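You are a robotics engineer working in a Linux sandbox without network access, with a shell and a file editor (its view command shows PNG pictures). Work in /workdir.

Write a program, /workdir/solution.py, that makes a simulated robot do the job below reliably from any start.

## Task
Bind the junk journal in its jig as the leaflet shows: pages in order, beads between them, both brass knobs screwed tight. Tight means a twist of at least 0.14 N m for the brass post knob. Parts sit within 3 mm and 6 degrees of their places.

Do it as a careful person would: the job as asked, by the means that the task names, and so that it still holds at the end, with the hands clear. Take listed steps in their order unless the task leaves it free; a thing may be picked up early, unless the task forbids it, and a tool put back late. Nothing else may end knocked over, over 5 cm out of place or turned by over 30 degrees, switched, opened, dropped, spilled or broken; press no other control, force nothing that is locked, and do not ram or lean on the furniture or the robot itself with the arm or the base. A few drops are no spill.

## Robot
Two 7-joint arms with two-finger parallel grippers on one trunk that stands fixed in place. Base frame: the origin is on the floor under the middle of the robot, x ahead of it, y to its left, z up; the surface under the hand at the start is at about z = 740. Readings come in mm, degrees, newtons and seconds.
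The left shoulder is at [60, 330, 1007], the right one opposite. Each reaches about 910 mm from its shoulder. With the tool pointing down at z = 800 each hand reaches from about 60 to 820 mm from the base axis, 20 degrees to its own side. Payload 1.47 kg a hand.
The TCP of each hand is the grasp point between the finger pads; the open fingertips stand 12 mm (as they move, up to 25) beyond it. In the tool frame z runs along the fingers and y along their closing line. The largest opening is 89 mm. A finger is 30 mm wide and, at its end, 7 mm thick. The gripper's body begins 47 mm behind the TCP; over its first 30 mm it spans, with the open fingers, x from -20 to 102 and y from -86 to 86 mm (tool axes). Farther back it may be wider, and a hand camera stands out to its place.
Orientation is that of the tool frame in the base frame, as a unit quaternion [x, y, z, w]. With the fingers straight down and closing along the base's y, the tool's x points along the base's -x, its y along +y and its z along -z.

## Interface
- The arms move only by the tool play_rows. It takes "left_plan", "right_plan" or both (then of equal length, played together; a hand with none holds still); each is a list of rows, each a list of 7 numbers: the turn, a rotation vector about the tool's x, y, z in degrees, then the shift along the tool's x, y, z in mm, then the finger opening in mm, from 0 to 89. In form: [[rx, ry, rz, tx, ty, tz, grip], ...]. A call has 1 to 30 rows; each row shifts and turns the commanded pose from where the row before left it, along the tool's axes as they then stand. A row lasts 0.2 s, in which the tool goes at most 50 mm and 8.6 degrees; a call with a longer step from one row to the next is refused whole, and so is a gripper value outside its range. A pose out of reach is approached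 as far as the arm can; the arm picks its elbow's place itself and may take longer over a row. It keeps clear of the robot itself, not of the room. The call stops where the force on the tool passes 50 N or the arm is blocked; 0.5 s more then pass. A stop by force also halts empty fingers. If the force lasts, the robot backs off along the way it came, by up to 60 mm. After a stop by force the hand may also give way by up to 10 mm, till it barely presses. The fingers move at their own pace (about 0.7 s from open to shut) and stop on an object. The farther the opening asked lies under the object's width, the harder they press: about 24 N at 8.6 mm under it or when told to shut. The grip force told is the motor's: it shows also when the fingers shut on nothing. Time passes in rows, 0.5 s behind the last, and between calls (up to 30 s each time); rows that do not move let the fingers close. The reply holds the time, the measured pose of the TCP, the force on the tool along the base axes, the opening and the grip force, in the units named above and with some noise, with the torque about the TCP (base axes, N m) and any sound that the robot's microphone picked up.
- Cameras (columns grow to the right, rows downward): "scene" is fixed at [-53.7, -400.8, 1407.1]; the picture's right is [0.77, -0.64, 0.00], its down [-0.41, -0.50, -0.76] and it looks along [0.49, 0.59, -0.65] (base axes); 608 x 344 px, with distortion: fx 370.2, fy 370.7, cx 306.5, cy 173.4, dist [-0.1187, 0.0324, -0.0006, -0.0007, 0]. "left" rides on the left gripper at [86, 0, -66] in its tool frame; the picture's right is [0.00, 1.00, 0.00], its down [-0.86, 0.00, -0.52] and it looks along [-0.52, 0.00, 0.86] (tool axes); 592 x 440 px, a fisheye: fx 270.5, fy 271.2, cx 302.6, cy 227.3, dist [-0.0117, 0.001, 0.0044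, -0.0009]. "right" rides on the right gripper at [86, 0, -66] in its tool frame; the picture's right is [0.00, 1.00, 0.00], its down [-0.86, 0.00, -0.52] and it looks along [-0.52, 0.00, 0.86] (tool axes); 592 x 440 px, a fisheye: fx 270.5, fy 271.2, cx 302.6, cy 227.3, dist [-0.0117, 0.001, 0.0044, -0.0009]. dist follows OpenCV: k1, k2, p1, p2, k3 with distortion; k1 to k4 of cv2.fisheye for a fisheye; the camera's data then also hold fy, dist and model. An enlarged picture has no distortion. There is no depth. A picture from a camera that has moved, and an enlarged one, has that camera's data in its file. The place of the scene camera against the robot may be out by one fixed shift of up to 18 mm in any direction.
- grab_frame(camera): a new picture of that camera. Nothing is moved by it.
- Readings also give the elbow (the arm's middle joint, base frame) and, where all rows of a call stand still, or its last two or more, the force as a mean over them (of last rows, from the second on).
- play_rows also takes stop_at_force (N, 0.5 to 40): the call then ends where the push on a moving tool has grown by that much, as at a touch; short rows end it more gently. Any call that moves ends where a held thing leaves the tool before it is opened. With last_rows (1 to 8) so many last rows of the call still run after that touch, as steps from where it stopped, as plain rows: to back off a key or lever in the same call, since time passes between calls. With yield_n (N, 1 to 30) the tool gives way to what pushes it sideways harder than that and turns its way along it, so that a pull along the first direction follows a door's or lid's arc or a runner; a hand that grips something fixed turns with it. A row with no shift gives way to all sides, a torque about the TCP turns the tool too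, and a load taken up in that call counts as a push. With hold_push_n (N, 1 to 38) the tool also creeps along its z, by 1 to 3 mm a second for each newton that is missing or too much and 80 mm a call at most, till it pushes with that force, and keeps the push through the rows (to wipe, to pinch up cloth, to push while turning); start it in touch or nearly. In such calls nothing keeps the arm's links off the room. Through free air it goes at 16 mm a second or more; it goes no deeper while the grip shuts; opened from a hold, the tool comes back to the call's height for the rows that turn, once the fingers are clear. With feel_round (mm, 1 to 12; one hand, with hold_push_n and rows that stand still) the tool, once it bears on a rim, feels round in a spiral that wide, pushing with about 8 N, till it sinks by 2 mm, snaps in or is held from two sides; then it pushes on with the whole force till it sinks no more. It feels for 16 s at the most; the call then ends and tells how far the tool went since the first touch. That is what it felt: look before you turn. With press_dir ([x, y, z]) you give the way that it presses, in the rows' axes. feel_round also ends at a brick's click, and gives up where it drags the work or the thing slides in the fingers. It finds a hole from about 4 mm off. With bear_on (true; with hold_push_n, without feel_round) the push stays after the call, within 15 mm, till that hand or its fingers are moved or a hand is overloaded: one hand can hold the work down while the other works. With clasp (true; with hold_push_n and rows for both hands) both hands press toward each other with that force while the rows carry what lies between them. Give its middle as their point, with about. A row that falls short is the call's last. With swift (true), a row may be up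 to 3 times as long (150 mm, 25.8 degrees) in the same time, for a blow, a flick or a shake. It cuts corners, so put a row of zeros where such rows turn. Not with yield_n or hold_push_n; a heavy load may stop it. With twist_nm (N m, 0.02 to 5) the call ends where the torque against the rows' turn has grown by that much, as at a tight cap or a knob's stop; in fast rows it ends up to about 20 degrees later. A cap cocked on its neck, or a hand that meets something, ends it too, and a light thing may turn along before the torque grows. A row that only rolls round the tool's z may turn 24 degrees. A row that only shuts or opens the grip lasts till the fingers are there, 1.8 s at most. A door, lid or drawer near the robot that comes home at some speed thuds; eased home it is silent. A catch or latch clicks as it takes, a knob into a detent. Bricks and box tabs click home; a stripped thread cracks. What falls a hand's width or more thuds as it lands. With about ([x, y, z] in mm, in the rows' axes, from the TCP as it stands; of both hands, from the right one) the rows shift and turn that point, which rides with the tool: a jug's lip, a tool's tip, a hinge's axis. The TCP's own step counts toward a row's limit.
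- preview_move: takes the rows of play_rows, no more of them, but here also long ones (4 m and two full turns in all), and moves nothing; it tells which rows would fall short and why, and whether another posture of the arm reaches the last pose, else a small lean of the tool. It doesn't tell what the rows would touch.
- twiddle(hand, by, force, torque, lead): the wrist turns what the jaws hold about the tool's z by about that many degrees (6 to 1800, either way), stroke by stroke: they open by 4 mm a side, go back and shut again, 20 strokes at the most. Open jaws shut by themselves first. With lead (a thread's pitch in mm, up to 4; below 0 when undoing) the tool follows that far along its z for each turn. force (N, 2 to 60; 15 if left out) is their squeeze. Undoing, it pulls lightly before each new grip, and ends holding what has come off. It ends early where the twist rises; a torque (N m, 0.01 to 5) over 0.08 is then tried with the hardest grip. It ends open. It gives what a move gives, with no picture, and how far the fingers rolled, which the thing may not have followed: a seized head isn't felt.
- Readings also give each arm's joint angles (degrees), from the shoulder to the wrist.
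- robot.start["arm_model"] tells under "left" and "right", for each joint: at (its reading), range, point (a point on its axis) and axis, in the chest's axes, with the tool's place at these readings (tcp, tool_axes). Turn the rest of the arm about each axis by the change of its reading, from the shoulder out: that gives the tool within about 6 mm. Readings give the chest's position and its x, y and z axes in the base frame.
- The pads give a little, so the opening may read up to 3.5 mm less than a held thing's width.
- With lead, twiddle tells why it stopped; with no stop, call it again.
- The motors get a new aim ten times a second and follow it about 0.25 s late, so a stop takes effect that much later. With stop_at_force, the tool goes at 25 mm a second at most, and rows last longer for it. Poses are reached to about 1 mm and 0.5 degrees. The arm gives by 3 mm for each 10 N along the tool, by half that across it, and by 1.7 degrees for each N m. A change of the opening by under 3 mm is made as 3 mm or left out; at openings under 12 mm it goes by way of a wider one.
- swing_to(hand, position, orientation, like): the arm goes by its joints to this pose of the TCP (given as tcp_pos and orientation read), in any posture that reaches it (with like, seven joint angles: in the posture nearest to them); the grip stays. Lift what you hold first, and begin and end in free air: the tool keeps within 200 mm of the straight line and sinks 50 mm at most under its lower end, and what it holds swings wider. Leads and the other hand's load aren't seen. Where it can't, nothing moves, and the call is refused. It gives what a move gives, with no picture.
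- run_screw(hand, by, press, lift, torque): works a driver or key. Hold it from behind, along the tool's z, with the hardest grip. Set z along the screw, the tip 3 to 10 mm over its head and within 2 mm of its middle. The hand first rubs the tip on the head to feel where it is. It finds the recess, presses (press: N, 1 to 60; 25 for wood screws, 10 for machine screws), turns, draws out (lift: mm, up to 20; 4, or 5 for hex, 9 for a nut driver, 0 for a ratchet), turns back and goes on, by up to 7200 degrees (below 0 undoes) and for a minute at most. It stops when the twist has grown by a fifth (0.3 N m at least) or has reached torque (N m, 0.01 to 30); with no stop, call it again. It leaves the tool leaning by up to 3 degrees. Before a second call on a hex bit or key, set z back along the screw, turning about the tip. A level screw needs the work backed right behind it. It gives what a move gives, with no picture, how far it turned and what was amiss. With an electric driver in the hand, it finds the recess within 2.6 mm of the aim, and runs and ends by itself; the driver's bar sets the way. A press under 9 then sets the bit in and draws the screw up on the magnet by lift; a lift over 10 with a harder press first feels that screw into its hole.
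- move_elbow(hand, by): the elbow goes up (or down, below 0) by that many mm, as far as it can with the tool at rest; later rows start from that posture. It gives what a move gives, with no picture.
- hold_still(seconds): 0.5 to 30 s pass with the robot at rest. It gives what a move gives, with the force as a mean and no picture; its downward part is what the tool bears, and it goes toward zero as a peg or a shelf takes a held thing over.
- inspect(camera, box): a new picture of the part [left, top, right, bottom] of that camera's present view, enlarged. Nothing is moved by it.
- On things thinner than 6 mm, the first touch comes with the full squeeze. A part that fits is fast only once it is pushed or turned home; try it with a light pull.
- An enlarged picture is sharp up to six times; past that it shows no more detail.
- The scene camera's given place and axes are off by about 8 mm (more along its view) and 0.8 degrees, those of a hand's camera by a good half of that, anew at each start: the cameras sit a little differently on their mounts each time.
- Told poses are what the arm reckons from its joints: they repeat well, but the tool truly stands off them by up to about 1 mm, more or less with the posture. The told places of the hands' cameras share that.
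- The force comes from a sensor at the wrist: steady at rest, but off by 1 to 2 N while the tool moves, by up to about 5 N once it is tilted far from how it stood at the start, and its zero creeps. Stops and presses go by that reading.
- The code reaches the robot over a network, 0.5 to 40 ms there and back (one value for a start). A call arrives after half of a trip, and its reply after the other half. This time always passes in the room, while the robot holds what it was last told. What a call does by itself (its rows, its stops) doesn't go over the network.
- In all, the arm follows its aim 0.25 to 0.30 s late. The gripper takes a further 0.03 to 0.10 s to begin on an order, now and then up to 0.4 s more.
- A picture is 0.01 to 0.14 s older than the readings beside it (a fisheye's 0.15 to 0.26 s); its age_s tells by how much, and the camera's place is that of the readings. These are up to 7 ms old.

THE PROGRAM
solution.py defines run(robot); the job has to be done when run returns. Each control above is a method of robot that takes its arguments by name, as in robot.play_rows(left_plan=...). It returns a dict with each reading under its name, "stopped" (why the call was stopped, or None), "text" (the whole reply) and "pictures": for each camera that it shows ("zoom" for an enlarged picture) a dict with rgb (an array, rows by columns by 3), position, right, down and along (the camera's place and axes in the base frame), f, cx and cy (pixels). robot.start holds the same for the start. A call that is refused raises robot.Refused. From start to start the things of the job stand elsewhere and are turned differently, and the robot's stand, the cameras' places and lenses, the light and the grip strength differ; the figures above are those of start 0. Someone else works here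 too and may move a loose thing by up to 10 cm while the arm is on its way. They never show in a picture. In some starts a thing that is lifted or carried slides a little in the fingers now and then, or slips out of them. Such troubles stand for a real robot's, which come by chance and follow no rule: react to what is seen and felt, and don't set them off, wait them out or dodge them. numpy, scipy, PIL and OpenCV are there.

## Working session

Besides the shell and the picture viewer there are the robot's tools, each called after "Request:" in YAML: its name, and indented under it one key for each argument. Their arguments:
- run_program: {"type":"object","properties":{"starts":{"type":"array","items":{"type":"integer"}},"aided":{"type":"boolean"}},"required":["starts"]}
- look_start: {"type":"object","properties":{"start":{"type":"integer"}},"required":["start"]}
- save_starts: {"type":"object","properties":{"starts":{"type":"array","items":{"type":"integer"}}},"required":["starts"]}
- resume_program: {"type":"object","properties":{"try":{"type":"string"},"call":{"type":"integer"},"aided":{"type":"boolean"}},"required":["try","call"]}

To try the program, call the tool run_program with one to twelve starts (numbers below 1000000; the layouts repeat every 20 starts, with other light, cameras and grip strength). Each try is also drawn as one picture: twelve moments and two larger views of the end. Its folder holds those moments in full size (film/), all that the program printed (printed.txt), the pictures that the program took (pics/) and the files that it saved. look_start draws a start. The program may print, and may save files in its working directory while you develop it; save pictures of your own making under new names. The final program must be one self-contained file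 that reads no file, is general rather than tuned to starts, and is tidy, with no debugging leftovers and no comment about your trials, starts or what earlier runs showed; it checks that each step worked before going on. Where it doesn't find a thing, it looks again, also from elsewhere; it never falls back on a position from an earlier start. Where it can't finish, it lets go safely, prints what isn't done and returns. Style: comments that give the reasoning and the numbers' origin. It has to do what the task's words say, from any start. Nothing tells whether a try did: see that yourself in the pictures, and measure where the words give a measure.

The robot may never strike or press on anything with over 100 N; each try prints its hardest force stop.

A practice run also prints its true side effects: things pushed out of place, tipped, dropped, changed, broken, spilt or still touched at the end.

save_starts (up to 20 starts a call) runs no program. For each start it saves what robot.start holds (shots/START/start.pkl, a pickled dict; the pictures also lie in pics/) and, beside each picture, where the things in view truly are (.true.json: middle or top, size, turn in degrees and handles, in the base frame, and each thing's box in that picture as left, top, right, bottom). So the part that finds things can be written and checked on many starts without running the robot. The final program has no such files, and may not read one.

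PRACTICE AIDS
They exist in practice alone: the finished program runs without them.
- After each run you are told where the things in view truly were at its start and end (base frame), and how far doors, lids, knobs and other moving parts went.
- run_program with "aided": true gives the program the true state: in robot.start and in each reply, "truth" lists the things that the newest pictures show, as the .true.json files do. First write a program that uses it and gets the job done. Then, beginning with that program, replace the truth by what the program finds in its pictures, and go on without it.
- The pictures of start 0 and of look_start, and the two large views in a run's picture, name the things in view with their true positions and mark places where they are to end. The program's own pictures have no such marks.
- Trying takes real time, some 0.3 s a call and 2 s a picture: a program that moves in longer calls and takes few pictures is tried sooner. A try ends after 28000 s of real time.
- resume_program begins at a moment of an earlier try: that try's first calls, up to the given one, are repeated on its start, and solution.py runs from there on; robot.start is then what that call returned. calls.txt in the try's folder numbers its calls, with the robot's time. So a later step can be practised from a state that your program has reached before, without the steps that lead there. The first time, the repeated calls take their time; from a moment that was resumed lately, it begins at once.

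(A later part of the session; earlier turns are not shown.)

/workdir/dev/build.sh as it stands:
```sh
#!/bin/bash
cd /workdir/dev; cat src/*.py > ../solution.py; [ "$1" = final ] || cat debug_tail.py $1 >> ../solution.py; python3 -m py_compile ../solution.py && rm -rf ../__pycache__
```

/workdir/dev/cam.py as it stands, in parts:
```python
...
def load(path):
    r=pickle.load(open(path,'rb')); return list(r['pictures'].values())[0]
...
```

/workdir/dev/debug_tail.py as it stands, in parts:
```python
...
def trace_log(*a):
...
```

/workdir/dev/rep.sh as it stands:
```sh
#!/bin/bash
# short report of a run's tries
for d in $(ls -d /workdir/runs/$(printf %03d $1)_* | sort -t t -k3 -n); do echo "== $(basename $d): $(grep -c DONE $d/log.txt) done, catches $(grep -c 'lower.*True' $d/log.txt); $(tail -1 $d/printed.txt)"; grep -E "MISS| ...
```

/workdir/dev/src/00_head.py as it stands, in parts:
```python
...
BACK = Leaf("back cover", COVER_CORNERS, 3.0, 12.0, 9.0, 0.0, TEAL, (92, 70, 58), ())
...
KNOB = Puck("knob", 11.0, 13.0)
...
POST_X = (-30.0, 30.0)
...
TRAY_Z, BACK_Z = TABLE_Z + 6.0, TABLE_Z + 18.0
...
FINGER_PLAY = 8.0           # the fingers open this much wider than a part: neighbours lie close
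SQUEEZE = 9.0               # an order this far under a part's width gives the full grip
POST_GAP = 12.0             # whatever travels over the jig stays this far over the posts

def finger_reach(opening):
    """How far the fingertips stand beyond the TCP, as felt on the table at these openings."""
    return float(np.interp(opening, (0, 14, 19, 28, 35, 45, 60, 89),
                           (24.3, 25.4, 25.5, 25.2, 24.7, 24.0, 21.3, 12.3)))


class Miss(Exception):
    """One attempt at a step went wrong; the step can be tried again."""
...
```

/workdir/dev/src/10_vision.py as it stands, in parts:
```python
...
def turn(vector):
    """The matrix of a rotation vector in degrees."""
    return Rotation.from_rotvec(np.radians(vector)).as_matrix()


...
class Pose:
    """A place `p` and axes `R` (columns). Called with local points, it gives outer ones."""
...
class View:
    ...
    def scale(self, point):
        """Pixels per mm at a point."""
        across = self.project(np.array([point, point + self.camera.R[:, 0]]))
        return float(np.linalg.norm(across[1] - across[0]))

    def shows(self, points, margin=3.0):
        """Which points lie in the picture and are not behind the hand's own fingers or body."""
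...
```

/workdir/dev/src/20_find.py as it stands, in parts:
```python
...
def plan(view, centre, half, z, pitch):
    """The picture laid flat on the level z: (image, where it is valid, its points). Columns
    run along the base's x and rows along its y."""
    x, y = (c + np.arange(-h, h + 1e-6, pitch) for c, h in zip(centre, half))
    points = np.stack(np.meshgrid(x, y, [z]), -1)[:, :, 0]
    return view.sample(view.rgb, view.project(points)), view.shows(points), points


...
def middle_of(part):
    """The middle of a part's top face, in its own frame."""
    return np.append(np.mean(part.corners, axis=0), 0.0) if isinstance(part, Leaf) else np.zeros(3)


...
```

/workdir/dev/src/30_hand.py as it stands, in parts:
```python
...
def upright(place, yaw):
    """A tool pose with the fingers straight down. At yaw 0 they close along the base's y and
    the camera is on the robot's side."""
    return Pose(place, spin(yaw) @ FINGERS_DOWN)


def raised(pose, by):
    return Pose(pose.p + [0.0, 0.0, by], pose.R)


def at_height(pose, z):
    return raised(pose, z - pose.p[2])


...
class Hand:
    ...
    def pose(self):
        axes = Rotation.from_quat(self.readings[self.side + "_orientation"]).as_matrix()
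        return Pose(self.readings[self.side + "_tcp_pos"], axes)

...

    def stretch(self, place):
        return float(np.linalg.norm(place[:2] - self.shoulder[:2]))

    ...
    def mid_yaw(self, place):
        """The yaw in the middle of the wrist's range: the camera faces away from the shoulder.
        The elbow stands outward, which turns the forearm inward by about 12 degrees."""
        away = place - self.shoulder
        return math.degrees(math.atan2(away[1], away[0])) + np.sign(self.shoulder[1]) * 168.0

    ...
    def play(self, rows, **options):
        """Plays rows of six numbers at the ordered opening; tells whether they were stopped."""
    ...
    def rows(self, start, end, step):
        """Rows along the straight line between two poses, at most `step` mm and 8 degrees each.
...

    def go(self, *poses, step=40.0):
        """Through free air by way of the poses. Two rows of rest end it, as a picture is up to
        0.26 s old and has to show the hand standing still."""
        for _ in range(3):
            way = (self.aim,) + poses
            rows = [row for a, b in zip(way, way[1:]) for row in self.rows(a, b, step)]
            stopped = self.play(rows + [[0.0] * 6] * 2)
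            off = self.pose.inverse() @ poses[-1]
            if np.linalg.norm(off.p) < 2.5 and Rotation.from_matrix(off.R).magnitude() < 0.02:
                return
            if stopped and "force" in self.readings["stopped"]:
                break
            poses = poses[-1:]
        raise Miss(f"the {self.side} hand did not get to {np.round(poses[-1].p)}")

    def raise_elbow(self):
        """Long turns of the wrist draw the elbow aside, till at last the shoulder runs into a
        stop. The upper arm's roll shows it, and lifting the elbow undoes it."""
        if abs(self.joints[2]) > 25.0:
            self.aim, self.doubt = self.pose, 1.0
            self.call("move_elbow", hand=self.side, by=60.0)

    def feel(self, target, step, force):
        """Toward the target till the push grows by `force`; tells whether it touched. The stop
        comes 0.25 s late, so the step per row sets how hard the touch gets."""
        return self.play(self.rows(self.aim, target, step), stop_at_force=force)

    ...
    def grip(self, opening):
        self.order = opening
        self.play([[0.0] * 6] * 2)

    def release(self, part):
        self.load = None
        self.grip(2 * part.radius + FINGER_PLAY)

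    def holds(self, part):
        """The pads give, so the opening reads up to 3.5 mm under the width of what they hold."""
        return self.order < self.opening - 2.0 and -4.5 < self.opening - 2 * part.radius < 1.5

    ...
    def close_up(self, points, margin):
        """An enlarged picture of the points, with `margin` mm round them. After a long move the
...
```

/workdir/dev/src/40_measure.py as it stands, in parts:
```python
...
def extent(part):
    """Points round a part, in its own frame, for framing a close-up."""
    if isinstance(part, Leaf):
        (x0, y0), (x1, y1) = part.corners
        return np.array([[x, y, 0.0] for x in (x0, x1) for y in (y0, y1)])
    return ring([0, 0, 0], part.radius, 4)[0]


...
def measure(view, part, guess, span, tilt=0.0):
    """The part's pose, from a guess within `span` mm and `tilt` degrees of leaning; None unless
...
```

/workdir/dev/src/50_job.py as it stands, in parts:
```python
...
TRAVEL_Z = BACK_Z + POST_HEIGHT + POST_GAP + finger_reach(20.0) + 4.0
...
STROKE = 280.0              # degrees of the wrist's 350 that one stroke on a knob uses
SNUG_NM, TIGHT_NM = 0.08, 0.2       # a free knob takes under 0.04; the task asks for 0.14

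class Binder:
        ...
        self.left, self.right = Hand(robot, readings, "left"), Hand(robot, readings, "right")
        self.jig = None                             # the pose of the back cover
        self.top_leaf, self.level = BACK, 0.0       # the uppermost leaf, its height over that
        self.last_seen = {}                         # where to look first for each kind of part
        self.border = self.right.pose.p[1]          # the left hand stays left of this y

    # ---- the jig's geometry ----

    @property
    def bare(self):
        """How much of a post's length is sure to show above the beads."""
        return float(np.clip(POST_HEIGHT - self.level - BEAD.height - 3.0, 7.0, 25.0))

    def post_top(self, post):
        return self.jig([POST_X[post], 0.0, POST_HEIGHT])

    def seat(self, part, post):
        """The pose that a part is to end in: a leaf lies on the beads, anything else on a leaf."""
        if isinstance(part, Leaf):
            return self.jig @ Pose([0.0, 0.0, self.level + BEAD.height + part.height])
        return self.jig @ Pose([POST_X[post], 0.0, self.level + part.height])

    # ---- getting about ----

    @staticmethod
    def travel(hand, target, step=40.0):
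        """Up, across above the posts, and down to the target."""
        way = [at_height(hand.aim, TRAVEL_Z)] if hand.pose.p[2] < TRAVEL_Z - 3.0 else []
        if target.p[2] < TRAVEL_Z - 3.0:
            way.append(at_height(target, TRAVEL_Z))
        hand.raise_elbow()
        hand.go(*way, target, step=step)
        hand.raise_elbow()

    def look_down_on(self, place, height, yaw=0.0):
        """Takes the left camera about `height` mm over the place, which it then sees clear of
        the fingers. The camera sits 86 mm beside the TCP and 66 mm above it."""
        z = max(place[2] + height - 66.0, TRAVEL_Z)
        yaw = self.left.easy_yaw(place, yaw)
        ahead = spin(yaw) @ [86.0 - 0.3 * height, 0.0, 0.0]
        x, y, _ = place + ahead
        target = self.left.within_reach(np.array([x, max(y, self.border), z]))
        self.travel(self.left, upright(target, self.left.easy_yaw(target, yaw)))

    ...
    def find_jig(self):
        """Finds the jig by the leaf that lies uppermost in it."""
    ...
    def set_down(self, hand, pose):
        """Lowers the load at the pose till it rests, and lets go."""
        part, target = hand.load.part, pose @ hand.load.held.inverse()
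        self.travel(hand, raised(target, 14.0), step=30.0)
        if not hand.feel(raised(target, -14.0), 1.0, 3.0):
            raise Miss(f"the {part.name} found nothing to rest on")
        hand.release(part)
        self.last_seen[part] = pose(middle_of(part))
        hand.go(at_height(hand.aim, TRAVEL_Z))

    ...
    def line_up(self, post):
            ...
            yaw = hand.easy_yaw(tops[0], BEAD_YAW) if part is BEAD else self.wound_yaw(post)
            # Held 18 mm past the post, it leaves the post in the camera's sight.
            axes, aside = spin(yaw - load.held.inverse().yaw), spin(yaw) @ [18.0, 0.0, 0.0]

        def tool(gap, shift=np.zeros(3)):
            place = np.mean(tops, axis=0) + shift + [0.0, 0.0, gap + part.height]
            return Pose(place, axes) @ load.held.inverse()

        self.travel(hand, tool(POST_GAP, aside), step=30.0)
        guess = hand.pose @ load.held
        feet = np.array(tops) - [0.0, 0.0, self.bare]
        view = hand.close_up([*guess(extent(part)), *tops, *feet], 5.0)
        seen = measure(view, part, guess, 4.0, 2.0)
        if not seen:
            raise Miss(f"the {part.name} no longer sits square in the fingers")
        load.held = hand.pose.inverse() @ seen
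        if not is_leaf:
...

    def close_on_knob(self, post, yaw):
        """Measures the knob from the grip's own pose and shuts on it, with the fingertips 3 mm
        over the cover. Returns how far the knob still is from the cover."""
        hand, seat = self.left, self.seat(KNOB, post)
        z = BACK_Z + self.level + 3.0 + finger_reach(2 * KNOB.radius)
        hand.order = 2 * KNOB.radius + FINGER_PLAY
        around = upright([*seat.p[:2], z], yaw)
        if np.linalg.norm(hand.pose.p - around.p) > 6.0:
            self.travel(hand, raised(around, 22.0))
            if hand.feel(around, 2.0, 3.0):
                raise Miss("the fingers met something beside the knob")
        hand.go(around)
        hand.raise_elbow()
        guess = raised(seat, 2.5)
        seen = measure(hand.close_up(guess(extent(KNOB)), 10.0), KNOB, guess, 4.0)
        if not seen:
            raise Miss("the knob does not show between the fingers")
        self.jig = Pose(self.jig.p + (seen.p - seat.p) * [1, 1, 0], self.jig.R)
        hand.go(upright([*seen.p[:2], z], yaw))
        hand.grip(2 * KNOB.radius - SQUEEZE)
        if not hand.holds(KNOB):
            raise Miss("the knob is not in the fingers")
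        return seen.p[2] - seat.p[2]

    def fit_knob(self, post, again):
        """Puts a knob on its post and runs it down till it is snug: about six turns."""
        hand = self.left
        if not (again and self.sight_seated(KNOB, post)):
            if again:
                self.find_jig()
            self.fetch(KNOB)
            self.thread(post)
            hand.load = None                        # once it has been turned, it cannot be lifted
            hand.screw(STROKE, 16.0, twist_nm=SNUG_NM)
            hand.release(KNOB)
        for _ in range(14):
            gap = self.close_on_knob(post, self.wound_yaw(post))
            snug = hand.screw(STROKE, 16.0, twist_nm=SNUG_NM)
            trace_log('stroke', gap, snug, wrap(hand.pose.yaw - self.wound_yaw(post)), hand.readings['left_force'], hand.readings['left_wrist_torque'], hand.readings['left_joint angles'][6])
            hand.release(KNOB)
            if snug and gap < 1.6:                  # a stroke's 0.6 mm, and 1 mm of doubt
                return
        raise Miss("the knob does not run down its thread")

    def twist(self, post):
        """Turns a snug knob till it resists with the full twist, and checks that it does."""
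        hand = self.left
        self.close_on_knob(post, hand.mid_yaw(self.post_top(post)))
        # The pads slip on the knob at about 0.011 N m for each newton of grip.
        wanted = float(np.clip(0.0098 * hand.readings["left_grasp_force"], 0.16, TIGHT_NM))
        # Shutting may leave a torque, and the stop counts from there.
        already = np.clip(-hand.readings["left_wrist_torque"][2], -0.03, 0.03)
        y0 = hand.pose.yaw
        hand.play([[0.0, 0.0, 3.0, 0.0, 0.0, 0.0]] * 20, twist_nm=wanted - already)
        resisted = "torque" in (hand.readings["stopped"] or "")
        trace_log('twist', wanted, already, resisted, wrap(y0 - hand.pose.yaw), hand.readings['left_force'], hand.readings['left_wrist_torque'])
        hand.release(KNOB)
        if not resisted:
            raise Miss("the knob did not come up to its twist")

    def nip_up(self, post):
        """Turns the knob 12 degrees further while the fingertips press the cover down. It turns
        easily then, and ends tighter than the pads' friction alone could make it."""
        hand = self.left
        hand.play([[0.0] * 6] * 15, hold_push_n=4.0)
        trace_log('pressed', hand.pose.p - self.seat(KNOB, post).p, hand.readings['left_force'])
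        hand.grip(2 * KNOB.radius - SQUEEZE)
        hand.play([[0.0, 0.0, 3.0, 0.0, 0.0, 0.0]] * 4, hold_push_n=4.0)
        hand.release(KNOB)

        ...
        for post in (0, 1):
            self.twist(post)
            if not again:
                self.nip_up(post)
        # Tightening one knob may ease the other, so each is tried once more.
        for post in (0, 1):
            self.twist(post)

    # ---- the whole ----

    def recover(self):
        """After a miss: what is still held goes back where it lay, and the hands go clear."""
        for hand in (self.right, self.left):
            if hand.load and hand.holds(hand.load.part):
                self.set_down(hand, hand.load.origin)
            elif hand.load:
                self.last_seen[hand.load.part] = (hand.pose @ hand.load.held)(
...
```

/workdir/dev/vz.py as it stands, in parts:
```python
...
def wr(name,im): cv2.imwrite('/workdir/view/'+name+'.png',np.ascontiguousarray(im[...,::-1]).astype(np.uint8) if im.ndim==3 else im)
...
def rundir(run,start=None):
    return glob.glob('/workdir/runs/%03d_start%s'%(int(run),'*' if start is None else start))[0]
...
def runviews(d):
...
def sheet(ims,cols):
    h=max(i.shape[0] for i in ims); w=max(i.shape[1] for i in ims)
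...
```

View /workdir/view/sc.png

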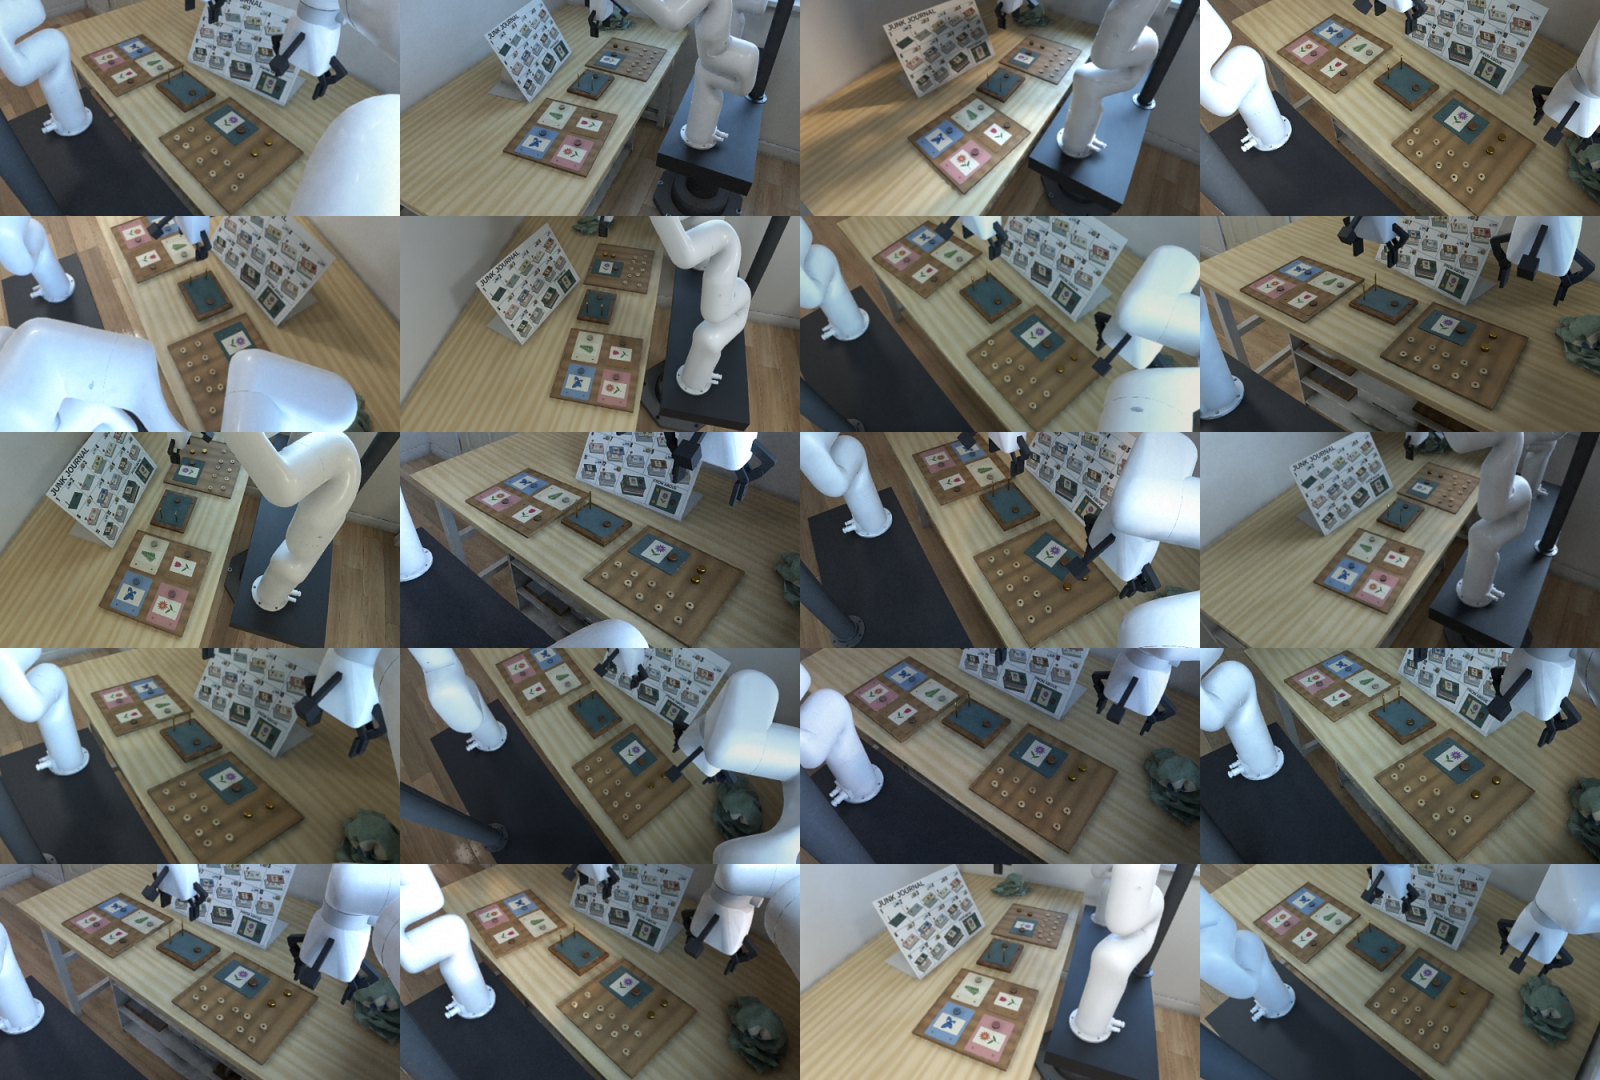

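```bash
cd /workdir/dev; grep -n "MISS\|guess" ../runs/043_start3/log.txt | sed -n 14,40p | cut -c1-200; python3 -c "
from vz import *
d=rundir(43,3); V=runviews(d)
ims=[]
for k,v in V.items():
    if k>340 and v.lens.get('model')=='fisheye' and v.shows(np.array([[258,74,750.]]))[0]:
        im,valid,pts=plan(v,(258,74),(60,60),750,0.5); print(k,v.tool.p, v.scale(np.array([258,74,750.])))
        ims.append(im)
wr('a',sheet(ims[:12],6))"
```

```text
172:#340   guess bead [(False, True, 319, -198, 755), (False, True, 371, -198, 755)]
185:#367   guess brown page 0.93 [354.2  444.48 748.  ] 6.00
199:#392   guess bead [(False, True, 371, -198, 755)]
210:#414   guess bead []
211:#416   guess bead []
212:#418   guess bead []
213:#420   guess bead []
214:#422   guess bead []
215:#424   guess bead []
216:#426   guess bead []
217:#428   guess bead []
218:#431   guess bead []
219:#431 MISS bead 2 under the front cover no loose bead is to be seen
224:#452   guess bead []
225:#455   guess bead []
226:#457   guess bead []
227:#459   guess bead []
228:#461   guess bead []
229:#463   guess bead []
230:#465   guess bead []
231:#468   guess bead []
232:#470   guess bead []
233:#470 MISS bead 2 under the front cover no loose bead is to be seen
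238:#488   guess bead []
239:#490   guess bead []
240:#492   guess bead []
241:#494   guess bead []
367 [371.9 373.6 930.3] 0.4213770819153171
392 [ 331.9 -198.6  929.9] 0.5204598412016306
414 [ 382.5 -198.3  929.6] 0.5495703510476546
416 [ 321.2 -219.8  930.5] 0.47628126911330154
420 [321.3  19.7 930.8] 1.0564567854852494
424 [321.  259.7 930.3] 0.7222377945528237
452 [ 383.  -198.2  930. ] 0.5524262440371452
455 [ 320.8 -220.1  929.8] 0.47746404191120345
459 [320.6  19.1 929.6] 1.0598435878610997
463 [321.1 260.1 930. ] 0.7200930269284421
488 [ 382.6 -197.8  930.4] 0.5519112017316791
490 [ 321.9 -220.3  930.3] 0.4733416715202256
494 [320.5  19.5 930.8] 1.059004603591186
498 [320.5 259.7 929.7] 0.7246217109693002
526 [ 382.9 -197.9  931. ] 0.5515906645776487
528 [ 321.1 -220.3  929.8] 0.4760479717415264
532 [320.8  19.3 929.5] 1.0615613822116117
536 [320.7 260.  928.9] 0.7249689001899584
560 [ 384.4 -198.2  931.2] 0.5517768806021407
563 [ 320.1 -220.2  929.6] 0.47430222443989184
567 [321.6  20.  929.4] 1.0621267778981098
571 [321.3 259.8 931. ] 0.7220785047112227
596 [ 383.  -197.8  930.5] 0.5531382101475533
598 [ 320.9 -220.1  930.5] 0.4754663134492911
602 [321.5  19.6 929.6] 1.0625656966995654
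606 [321.4 260.4 930.3] 0.7210099302477975
```

View /workdir/view/a.png

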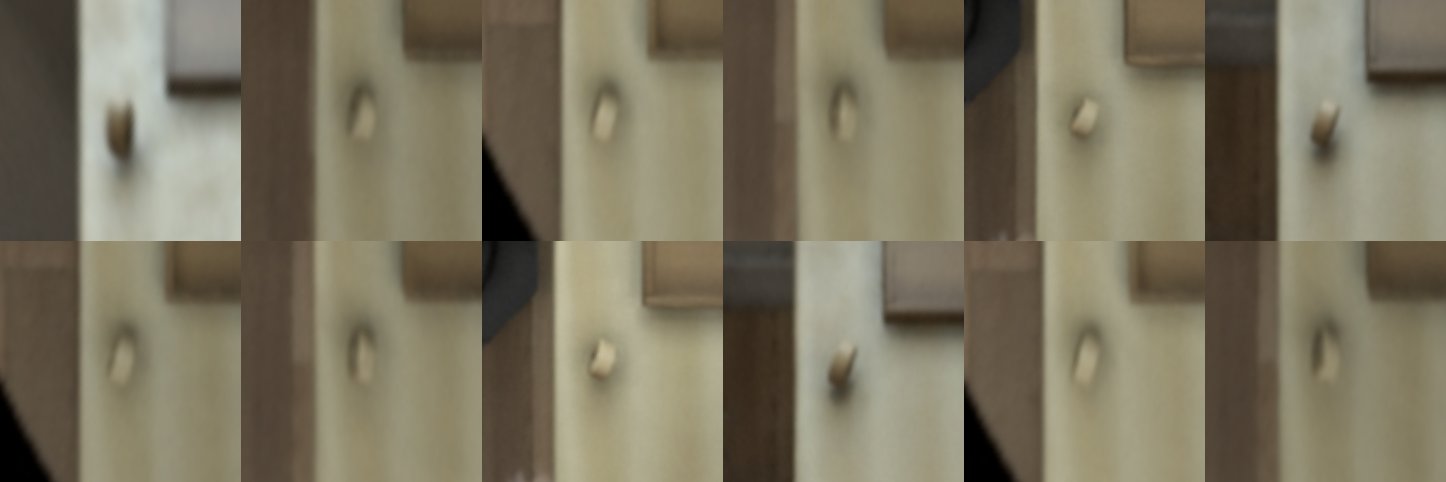

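```bash
cd /workdir/runs; for s in 3 4; do grep -n "MISS\|AGAIN" 043_start$s/log.txt | head -4 | cut -c1-160; n=$(grep -m1 "slipped" 043_start$s/log.txt | sed 's/#\([0-9]*\).*/\1/'); sed -n "$((n-3)),$((n+1))p" 043_start$s/poses.txt | cut -c1-130; grep -A8 -m1 "slipped" 043_start$s/log.txt | cut -c1-150; grep "jig \[" 043_start$s/log.txt | head -1; done; grep "grip bead" 043_start4/log.txt | cut -c1-100; cat 043_start3/printed.txt | head
```

```text
114:#223 AGAIN the bead slipped out of the fingers
115:#223 MISS bead 1 under the blue page the bead slipped out of the fingers
219:#431 MISS bead 2 under the front cover no loose bead is to be seen
233:#470 MISS bead 2 under the front cover no loose bead is to be seen
220 play_rows left 351.4 [319.5  10.2 777.3] 20.2 26.9 [47.8, 10.1, 3.0, 140.9, -0.7, 29.2, -108.4] [0.5, -0.3, -0.2] [0.04, 0.09,
221 play_rows left 353.2 [319.6  10.2 772.5] 19.7 26.9 [47.7, 10.7, 3.1, 141.4, -1.0, 27.7, -108.7] [0.7, -0.2, -0.2] [0.03, 0.13,
222 play_rows left 354.4 [319.5  10.2 772.4] 19.7 17.6 [47.7, 10.7, 3.1, 141.4, -1.0, 27.7, -108.7] [0.7, -0.4, -0.1] [0.06, 0.11,
223 play_rows left 356.9 [426.9 174.9 864.5] 19.9 9.6 [33.2, -4.8, -10.4, 140.6, -0.9, 44.1, -136.5] [1.0, -0.3, -0.3] [0.05, 0.14
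224 play_rows right 358.1 [ 309.8 -400.4 1097. ] -43.4 89.0 [3.8, -43.6, -11.9, 130.9, -8.2, 91.9, -141.8] [0.6, -0.1, -0.3] [0.04
#223 AGAIN the bead slipped out of the fingers
#223 MISS bead 1 under the blue page the bead slipped out of the fingers
#228   measure bead [-0.86  0.04 -7.45  0.    0.    0.  ] [0.72 0.   0.   0.  ]
#231   measure bead [ 0.24 -0.85 -5.85  0.    0.    0.  ] [0.75 0.   0.   0.  ]
#234   measure bead [-0.2   0.48 -7.22  0.    0.    0.  ] [0.78 0.   0.   0.  ]
#237   posts [-0.1   0.09  0.    0.    0.    0.03] [0.81 0.92 1.   1.  ]
#240   guess bead [(False, True, 360, 22, 755)]
#242   measure bead [ 0.04  0.41 -0.42  0.    0.    0.  ] [1.   0.9  0.92 0.9 ]
#242   grasp 80.00 0.03
#55   jig [ 0.66 -0.87  0.    0.    0.   -0.01] [0.97 1.   0.56 0.62 0.66 1.  ]
198:#387 AGAIN the bead slipped out of the fingers
199:#387 MISS bead 1 under the front cover the bead slipped out of the fingers
384 play_rows left 631.7 [ 387.8 -254.3  776. ] 19.8 26.9 [57.3, 52.6, 5.3, 70.4, -4.9, 57.2, -97.1] [0.2, 0.3, 0.2] [-0.04, 0.02,
385 play_rows left 633.3 [ 387.8 -254.   771. ] 19.8 26.9 [57.4, 52.7, 5.1, 71.2, -5.2, 55.9, -96.8] [0.0, 0.5, 0.3] [-0.08, 0.0, 
386 play_rows left 634.5 [ 387.6 -254.2  771.9] 19.8 18.9 [57.4, 52.6, 5.1, 71.2, -5.2, 56.0, -96.8] [0.2, 0.2, 0.0] [-0.02, 0.02,
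387 play_rows left 637.4 [449.9 -61.4 862.6] 19.8 9.6 [42.0, 21.8, 3.5, 106.4, -1.7, 51.4, -113.9] [0.3, 0.5, -0.1] [-0.05, 0.03, 
388 play_rows right 638.6 [ 310.7 -499.2 1096.7] 17.9 26.9 [-41.5, -33.9, 5.2, 126.0, 2.8, 87.8, 124.7] [0.4, -1.2, 0.1] [0.18, 0.
#387 AGAIN the bead slipped out of the fingers
#387 MISS bead 1 under the front cover the bead slipped out of the fingers
#392   measure bead [ 4.03  2.01 -5.02  0.    0.    0.  ] [0.57 0.1  0.24 0.05]
#395   measure bead [ 0.41 -1.34 -6.07  0.    0.    0.  ] [0.85 0.03 0.   0.  ]
#398   measure bead [-0.05  0.65 -6.17  0.    0.    0.  ] [0.93 0.03 0.04 0.  ]
#401   posts [-0.63 -0.06  0.    0.    0.    0.09] [0.81 0.21 0.69 1.  ]
#405   guess bead [(False, True, 431, -110, 755), (False, True, 369, -296, 755)]
#407   measure bead [ 0.94  0.25 -0.57  0.    0.    0.  ] [1.   0.95 0.85 1.  ]
#407   grasp 20.00 0.00
#39   jig [ 2.64  1.29  0.    0.    0.   -0.31] [0.57 1.   0.75 0.29 0.79 0.  ]
#50 grip bead [ 421.23 -193.73  754.33] [-0.23 -0.17 -0.43] 17.60 20.70
#73 grip bead [ 421.37 -141.46  754.28] [ 0.63 -0.14 -0.28] 17.60 19.60
#129 grip bead [421.44 -89.67 754.17] [-0.24  0.37  0.33] 17.60 20.50
#152 grip bead [369.58 -89.62 754.06] [ 0.12 -0.18  0.64] 17.60 19.50
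#209 grip bead [ 369.12 -141.71  754.46] [0.28 0.21 0.14] 17.60 21.20
#232 grip bead [ 369.33 -193.24  754.29] [ 0.27 -0.86  0.31] 18.90 21.90
#287 grip bead [ 387.41 -237.5   754.33] [-0.01 -0.1   0.07] 17.60 21.20
#310 grip bead [ 421.49 -245.61  754.16] [-0.29 -0.59  0.04] 17.60 18.60
#367 grip bead [ 421.54 -297.3   754.6 ] [ 0.36 -0.3   0.4 ] 18.90 22.80
#386 grip bead [ 387.73 -254.35  754.17] [-0.13  0.15  0.43] 18.90 23.60
#416 grip bead [ 432.75 -110.74  754.34] [ 0.05 -0.26  0.66] 18.90 21.50
#440 grip bead [ 370.3  -297.36  753.33] [ 0.3  -0.04  0.77] 17.60 20.00
#459 grip bead [ 365.71 -265.34  754.38] [-0.11 -0.36 -0.28] 17.60 19.20
bead 1 under the blue page: the bead slipped out of the fingers
bead 2 under the front cover: no loose bead is to be seen
bead 2 under the front cover: no loose bead is to be seen
bead 2 under the front cover: no loose bead is to be seen
bead 2 under the front cover: no loose bead is to be seen
bead 2 under the front cover: no loose bead is to be seen
bead 2 under the front cover: no loose bead is to be seen
Not done: bead 2 under the front cover, and all that comes after it.
```

```bash
cd /workdir/dev; python3 - <<'E'
import re
p='src/50_job.py'; s=open(p).read()
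a=s.index('    @staticmethod\n    def travel'); b=s.index('    def look_down_on')
s=s[:a]+'''    def travel(self, hand, target):
        """Up, across above the posts, and down to the target."""
        way = [at_height(hand.aim, TRAVEL_Z)] if hand.pose.p[2] < TRAVEL_Z - 3.0 else []
        if target.p[2] < TRAVEL_Z - 3.0:
            way.append(at_height(target, TRAVEL_Z))
        hand.raise_elbow()
        hand.go(*way, target)
        hand.raise_elbow()

    def carry(self, hand, target):
        """Takes the load to the target at 100 mm a second. It stays low wherever the jig is not
        near, so that it has not far to fall if it slips."""
        part, held = hand.load.part, hand.load.held
        hand.raise_elbow()
        line = hand.poses_to(target)
        middles = np.array([(pose @ held)(middle_of(part)) for pose in line])
        # Half the diagonals of the jig and of a cover, or the fingers' spread at a post's height.
        room = 110.0 + (95.0 if isinstance(part, Leaf) else 55.0)
        near = np.linalg.norm((middles - self.jig(middle_of(BACK)))[:, :2], axis=1) < room
        low = TRAY_Z + CARRY_GAP + part.height + target.p[2] - middles[-1, 2]
        heights = np.where(near[:-1] | near[1:], max(TRAVEL_Z, target.p[2]), low)
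        way = [at_height(line[0], heights[0])]
        for i in np.flatnonzero(np.diff(heights)):
            way += [at_height(line[i + 1], z) for z in heights[i:i + 2]]
        hand.go(*way, at_height(target, heights[-1]), target, step=20.0)
        hand.raise_elbow()

'''+s[b:]
s=s.replace("self.travel(hand, raised(target, 14.0), step=30.0)","self.carry(hand, raised(target, 14.0))")
s=s.replace("self.travel(hand, tool(POST_GAP, aside), step=30.0)","self.carry(hand, tool(POST_GAP, aside))")
s=s.replace("    def travel(self, hand, target):","    @staticmethod\n    def travel(hand, target):")
a=s.index('    def close_on_knob'); b=s.index('    def fit_knob')
s=s[:a]+'''    def sight_knob(self, post):
        """Measures the knob on its post. Returns how far it still is from the cover."""
        seat = self.seat(KNOB, post)
        guess = raised(seat, 2.5)
        seen = measure(self.left.close_up(guess(extent(KNOB)), 10.0), KNOB, guess, 5.0)
        if not seen:
            raise Miss("the knob does not show between the fingers")
        self.jig = Pose(self.jig.p + (seen.p - seat.p) * [1, 1, 0], self.jig.R)
        return seen.p[2] - seat.p[2]

    def close_on_knob(self, post, yaw):
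        """Shuts on the knob with the fingertips 3 mm over the cover. It is measured from the
        grip's own pose, as a grip off its middle drags the loose jig round. Returns how far
        the knob still is from the cover."""
        hand = self.left

        def around(lift=0.0):
            tips = self.jig([POST_X[post], 0.0, self.level + 3.0 + lift])
            return upright(tips + [0.0, 0.0, finger_reach(2 * KNOB.radius)], yaw)

        hand.order = 2 * KNOB.radius + FINGER_PLAY
        if np.linalg.norm(hand.pose.p - around().p) > 6.0:
            self.travel(hand, around(26.0))
            self.sight_knob(post)
            hand.go(around(20.0))
            if hand.feel(around(), 2.0, 3.0):
                raise Miss("the fingers met something beside the knob")
        else:
            hand.go(around())
            hand.raise_elbow()
        gap = self.sight_knob(post)
        hand.go(around())
        hand.grip(2 * KNOB.radius - SQUEEZE)
        if not hand.holds(KNOB):
            raise Miss("the knob is not in the fingers")
        return gap

'''+s[b:]
a=s.index('    def twist(self'); b=s.index('    # ---- the whole')
s=s[:a]+'''    def twist(self, post):
        """Turns a snug knob 4 degrees at a time till it resists with the full twist. This is read
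        at rest, when it has already eased a little, so the knob has had at least as much."""
        hand = self.left
        zero, twists = hand.twist, []
        self.close_on_knob(post, hand.mid_yaw(self.post_top(post)))
        # Where the twist levels off, the pads slip or the jig turns: going on would gain nothing.
        while len(twists) < 20 and sum(twist >= ENOUGH_NM for twist in twists) < 3:
            hand.play([[0.0, 0.0, 2.0, 0.0, 0.0, 0.0]] * 2)
            twists.append(hand.twist - zero)
            if twists[-1] >= TIGHT_NM:
                break
        trace_log('twist', zero, hand.readings['left_grasp_force'], np.array(twists))
        hand.release(KNOB)
        if max(twists) < ENOUGH_NM:
            raise Miss("the knob did not come up to its twist")

    def tighten(self, again):
        if again:
            self.find_jig()
        # Tightening the second knob may ease the first, so each is tried once more.
        for post in (0, 1, 0, 1):
            self.twist(post)

'''+s[b:]
s=s.replace("SNUG_NM, TIGHT_NM = 0.08, 0.2       # a free knob takes under 0.04; the task asks for 0.14",
"""# A free knob takes under 0.04 N m and the task asks for 0.14. The sensor is good to 0.02. From
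# about 0.22 on, the pads slip on the knob or the jig turns on the table.
SNUG_NM, ENOUGH_NM, TIGHT_NM = 0.08, 0.16, 0.2""")
open(p,'w').write(s)
p='src/30_hand.py'; s=open(p).read()
s=s.replace('''    def stretch(self, place):''','''    @property
    def twist(self):
        """The torque against a clockwise turn, as seen from above."""
        return self.readings[self.side + "_wrist_torque"][2]

    def stretch(self, place):''')
s=s.replace('''    def go(self, *poses''','''    def poses_to(self, target):
        """Poses 10 mm apart along the straight line from here to the target."""
        poses = [self.aim]
        for row in self.rows(self.aim, target, 10.0):
            poses.append(poses[-1] @ Pose(row[3:], turn(row[:3])))
        return poses

    def go(self, *poses''')
open(p,'w').write(s)
p='src/00_head.py'; s=open(p).read()
s=s.replace("POST_GAP = 12.0 ","CARRY_GAP = 22.0            # a load passes this far over the trays, whose parts are 14 high\nPOST_GAP = 12.0 ")
open(p,'w').write(s)
E
./build.sh
```

```text
(no output)
```

Request:
run_program:
  starts: [8]

```text
start 8: the program ran to its end; ended at 1284 s after 720 calls; force stops 0; side effects: none; picture: runs/046_start8/film.png
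truly, at the start (base frame, mm): spacer bead middle [320.0, -40.0, 750.0], turned -90.0 degrees; spacer bead middle [320.0, -92.0, 750.0], turned -90.0 degrees; cream journal page middle [493.0, 321.0, 751.0], turned -91.0 degrees; spacer bead middle [320.0, -144.0, 750.0], turned -90.0 degrees; spacer bead middle [320.0, -196.0, 750.0], turned -90.0 degrees; pink journal page middle [368.0, 474.0, 751.0], turned -91.0 degrees; spacer bead middle [320.0, -248.0, 750.0], turned -90.0 degrees; spacer bead middle [371.0, -25.0, 750.0], turned -45.0 degrees; blue journal page middle [496.0, 471.0, 751.0], turned -91.0 degrees; spacer bead middle [372.0, -92.0, 750.0], turned -90.0 degrees; spacer bead middle [372.0, -144.0, 750.0], turned -90.0 degrees; brown journal page middle [365.0, 324.0, 751.0], turned -91.0 degrees; spacer bead middle [368.0, -182.0, 750.0], turned -156.0 degrees; spacer bead middle [372.0, -248.0, 750.0], turned -90.0 degrees; front cover middle [485.0, -95.0, 753.0], turned -90.0 degrees; brass post knob middle [455.0, -220.0, 752.0], turned 90.0 degrees
truly, at the end (base frame, mm): cream journal page middle [476.0, 126.0, 772.0], turned -91.0 degrees; pink journal page middle [476.0, 127.0, 784.0], turned -92.0 degrees; blue journal page middle [477.0, 127.0, 795.0], turned -92.0 degrees; brown journal page middle [476.0, 127.0, 806.0], turned -92.0 degrees; front cover middle [476.0, 126.0, 818.0], turned -93.0 degrees; brass post knob middle [448.0, 180.0, 821.0], turned -3.0 degrees; brass post knob middle [508.0, 178.0, 821.0], turned -139.0 degrees; journal page board middle [435.0, 397.0, 744.0], turned -91.0 degrees; back cover middle [476.0, 127.0, 788.0], turned -92.0 degrees; binding jig middle [476.0, 127.0, 749.0], turned -92.0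 degrees
the brown page: the brown page is no longer where it was
knob 1: the knob is no longer where it was
The journal is bound and both knobs are tight.
```

```bash
cd /workdir/dev; ./rep.sh 46; grep -h "twist\|stroke" ../runs/046_start8/log.txt | cut -c1-150; cat ../runs/046_start8/reckon.txt | head -20; python3 -c "
import json
for t in json.load(open('/workdir/shots/8/pics/000_scene.true.json'))['things'] if 0 else json.load(open('/workdir/shots/8/pics/000_scene.true.json')): print(t)" | grep -i "jig\|back" | cut -c1-300
```

```text
== 046_start8: 21 done, catches 4; The journal is bound and both knobs are tight.
#337 MISS the brown page the brown page is no longer where it was
#470 MISS knob 1 the knob is no longer where it was
#519 stroke 4.26 False 79.80 [-0.7, 0.2, -0.2] [0.07, -0.09, 0.02] -152.40
#527 stroke 4.12 False 79.59 [-0.5, -0.7, 0.1] [0.15, -0.09, 0.01] -152.30
#535 stroke 3.46 False 79.55 [-0.7, -0.4, 0.1] [0.1, -0.09, 0.01] -152.00
#543 stroke 2.42 False 79.62 [-0.8, -0.2, 0.3] [0.0, -0.11, 0.01] -152.10
#551 stroke 2.03 False 79.61 [-0.8, -0.1, -0.1] [0.04, -0.13, 0.02] -152.00
#559 stroke 1.30 False 79.61 [-1.1, -0.2, 0.2] [0.03, -0.16, -0.01] -152.00
#567 stroke 0.50 True 164.65 [-0.6, -0.5, 0.6] [0.1, -0.03, -0.05] -66.90
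#603 stroke 4.60 False 79.98 [-1.6, 0.0, 0.0] [0.01, -0.14, 0.0] -151.50
#612 stroke 3.95 False 79.98 [-0.8, 0.0, 0.0] [0.06, -0.11, -0.01] -151.50
#620 stroke 3.45 False 80.01 [-0.7, -0.1, -0.1] [0.04, -0.11, 0.02] -151.40
#629 stroke 2.69 False 80.31 [-0.8, -0.1, -0.3] [0.07, -0.07, -0.03] -150.40
#638 stroke 2.02 False 79.91 [-0.9, 1.0, -0.3] [0.04, -0.1, -0.01] -150.90
#646 stroke 1.42 False 79.59 [-1.2, 0.1, -0.1] [0.08, -0.14, 0.0] -151.40
#654 stroke 0.82 True 155.30 [-0.9, -0.5, 0.4] [0.1, -0.25, -0.06] -77.60
#673 twist -0.02 21.90 [0.07 0.08 0.11 0.12 0.14 0.15 0.17 0.16 0.19]
#694 twist -0.01 23.50 [0.15 0.15 0.15 0.1  0.09 0.11 0.1  0.12 0.13 0.15 0.2 ]
#705 twist 0.00 22.80 [0.22]
#716 twist 0.00 27.30 [0.21]
cat: ../runs/046_start8/reckon.txt: No such file or directory
```

```bash
cd /workdir/runs/046_start8; ls -l --time-style=full-iso solution.py v005.pkl log.txt film.png | awk '{print $7,$9}'; python3 -c "
import json
d=json.load(open('/workdir/shots/8/pics/000_scene.true.json')); print(str(d)[:300])
for t in (d if isinstance(d,list) else d['things']):
    if 'jig' in t['name']: print(t)"; uptime
```

```text
00:00:00.000000000 film.png
19:34:15.570393123 log.txt
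18:42:26.634677949 solution.py
{'time_s': 0.0, 'things': [{'name': 'spacer bead', 'centre': [320.0, -40.0, 750.0], 'size': [19.0, 19.0, 9.0], 'yaw': -90.0, 'tilt': 0, 'foot_top_z': [746.0, 755.0], 'box': [336, 128, 342, 133]}, {'name': 'spacer bead', 'centre': [320.0, -92.0, 750.0], 'size': [19.0, 19.0, 9.0], 'yaw': -90.0, 'tilt'
 19:35:13 up 16:00,  0 users,  load average: 0.06, 0.04, 0.00ls: cannot access 'v005.pkl': No such file or directory
```

```bash
cd /workdir/runs/046_start8; ls -l --time-style=full-iso v*.pkl s[0-9]*.pkl | awk '{print $7,$9}' | sort | awk 'NR%8==1' | cut -c1-8,19-; cd ../043_start7;  ls -l --time-style=full-iso v*.pkl | awk '{print $7,$9}' | sort | awk 'NR%30==1'; nproc; ps aux --sort=-%cpu | head -5 | cut -c1-150
```

```text
18:42:41 s002.pkl
18:43:06 v025.pkl
18:43:30 v044.pkl
18:44:28 v079.pkl
18:45:38 v119.pkl
18:46:34 v145.pkl
18:47:35 v175.pkl
18:48:47 v213.pkl
18:50:08 s247.pkl
18:50:55 v281.pkl
18:51:36 v309.pkl
18:52:28 v342.pkl
18:53:18 v376.pkl
18:55:00 v408.pkl
18:56:10 v439.pkl
18:57:09 v475.pkl
18:57:51 v506.pkl
19:11:43 s568.pkl
19:17:11 v617.pkl
19:30:06 v677.pkl
15:58:33.306610812 v005.pkl
16:01:38.066842680 v135.pkl
16:06:16.587476939 v292.pkl
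16:11:39.962914584 v440.pkl
16:52:52.506547159 v675.pkl
2
USER       PID %CPU %MEM    VSZ   RSS TTY      STAT START   TIME COMMAND
root      7096  0.3  0.0      0     0 ?        I    19:34   0:00 [kworker/1:2-events]
root         1  0.2  0.3  65388 13464 ?        S<Ll 03:34   2:10 /process_api --firecracker-init --addr 0.0.0.0:2024 --max-ws-buffer-size 32768 --bloc
root      6580  0.2  0.0      0     0 ?        I    17:22   0:17 [kdamond.0]
```

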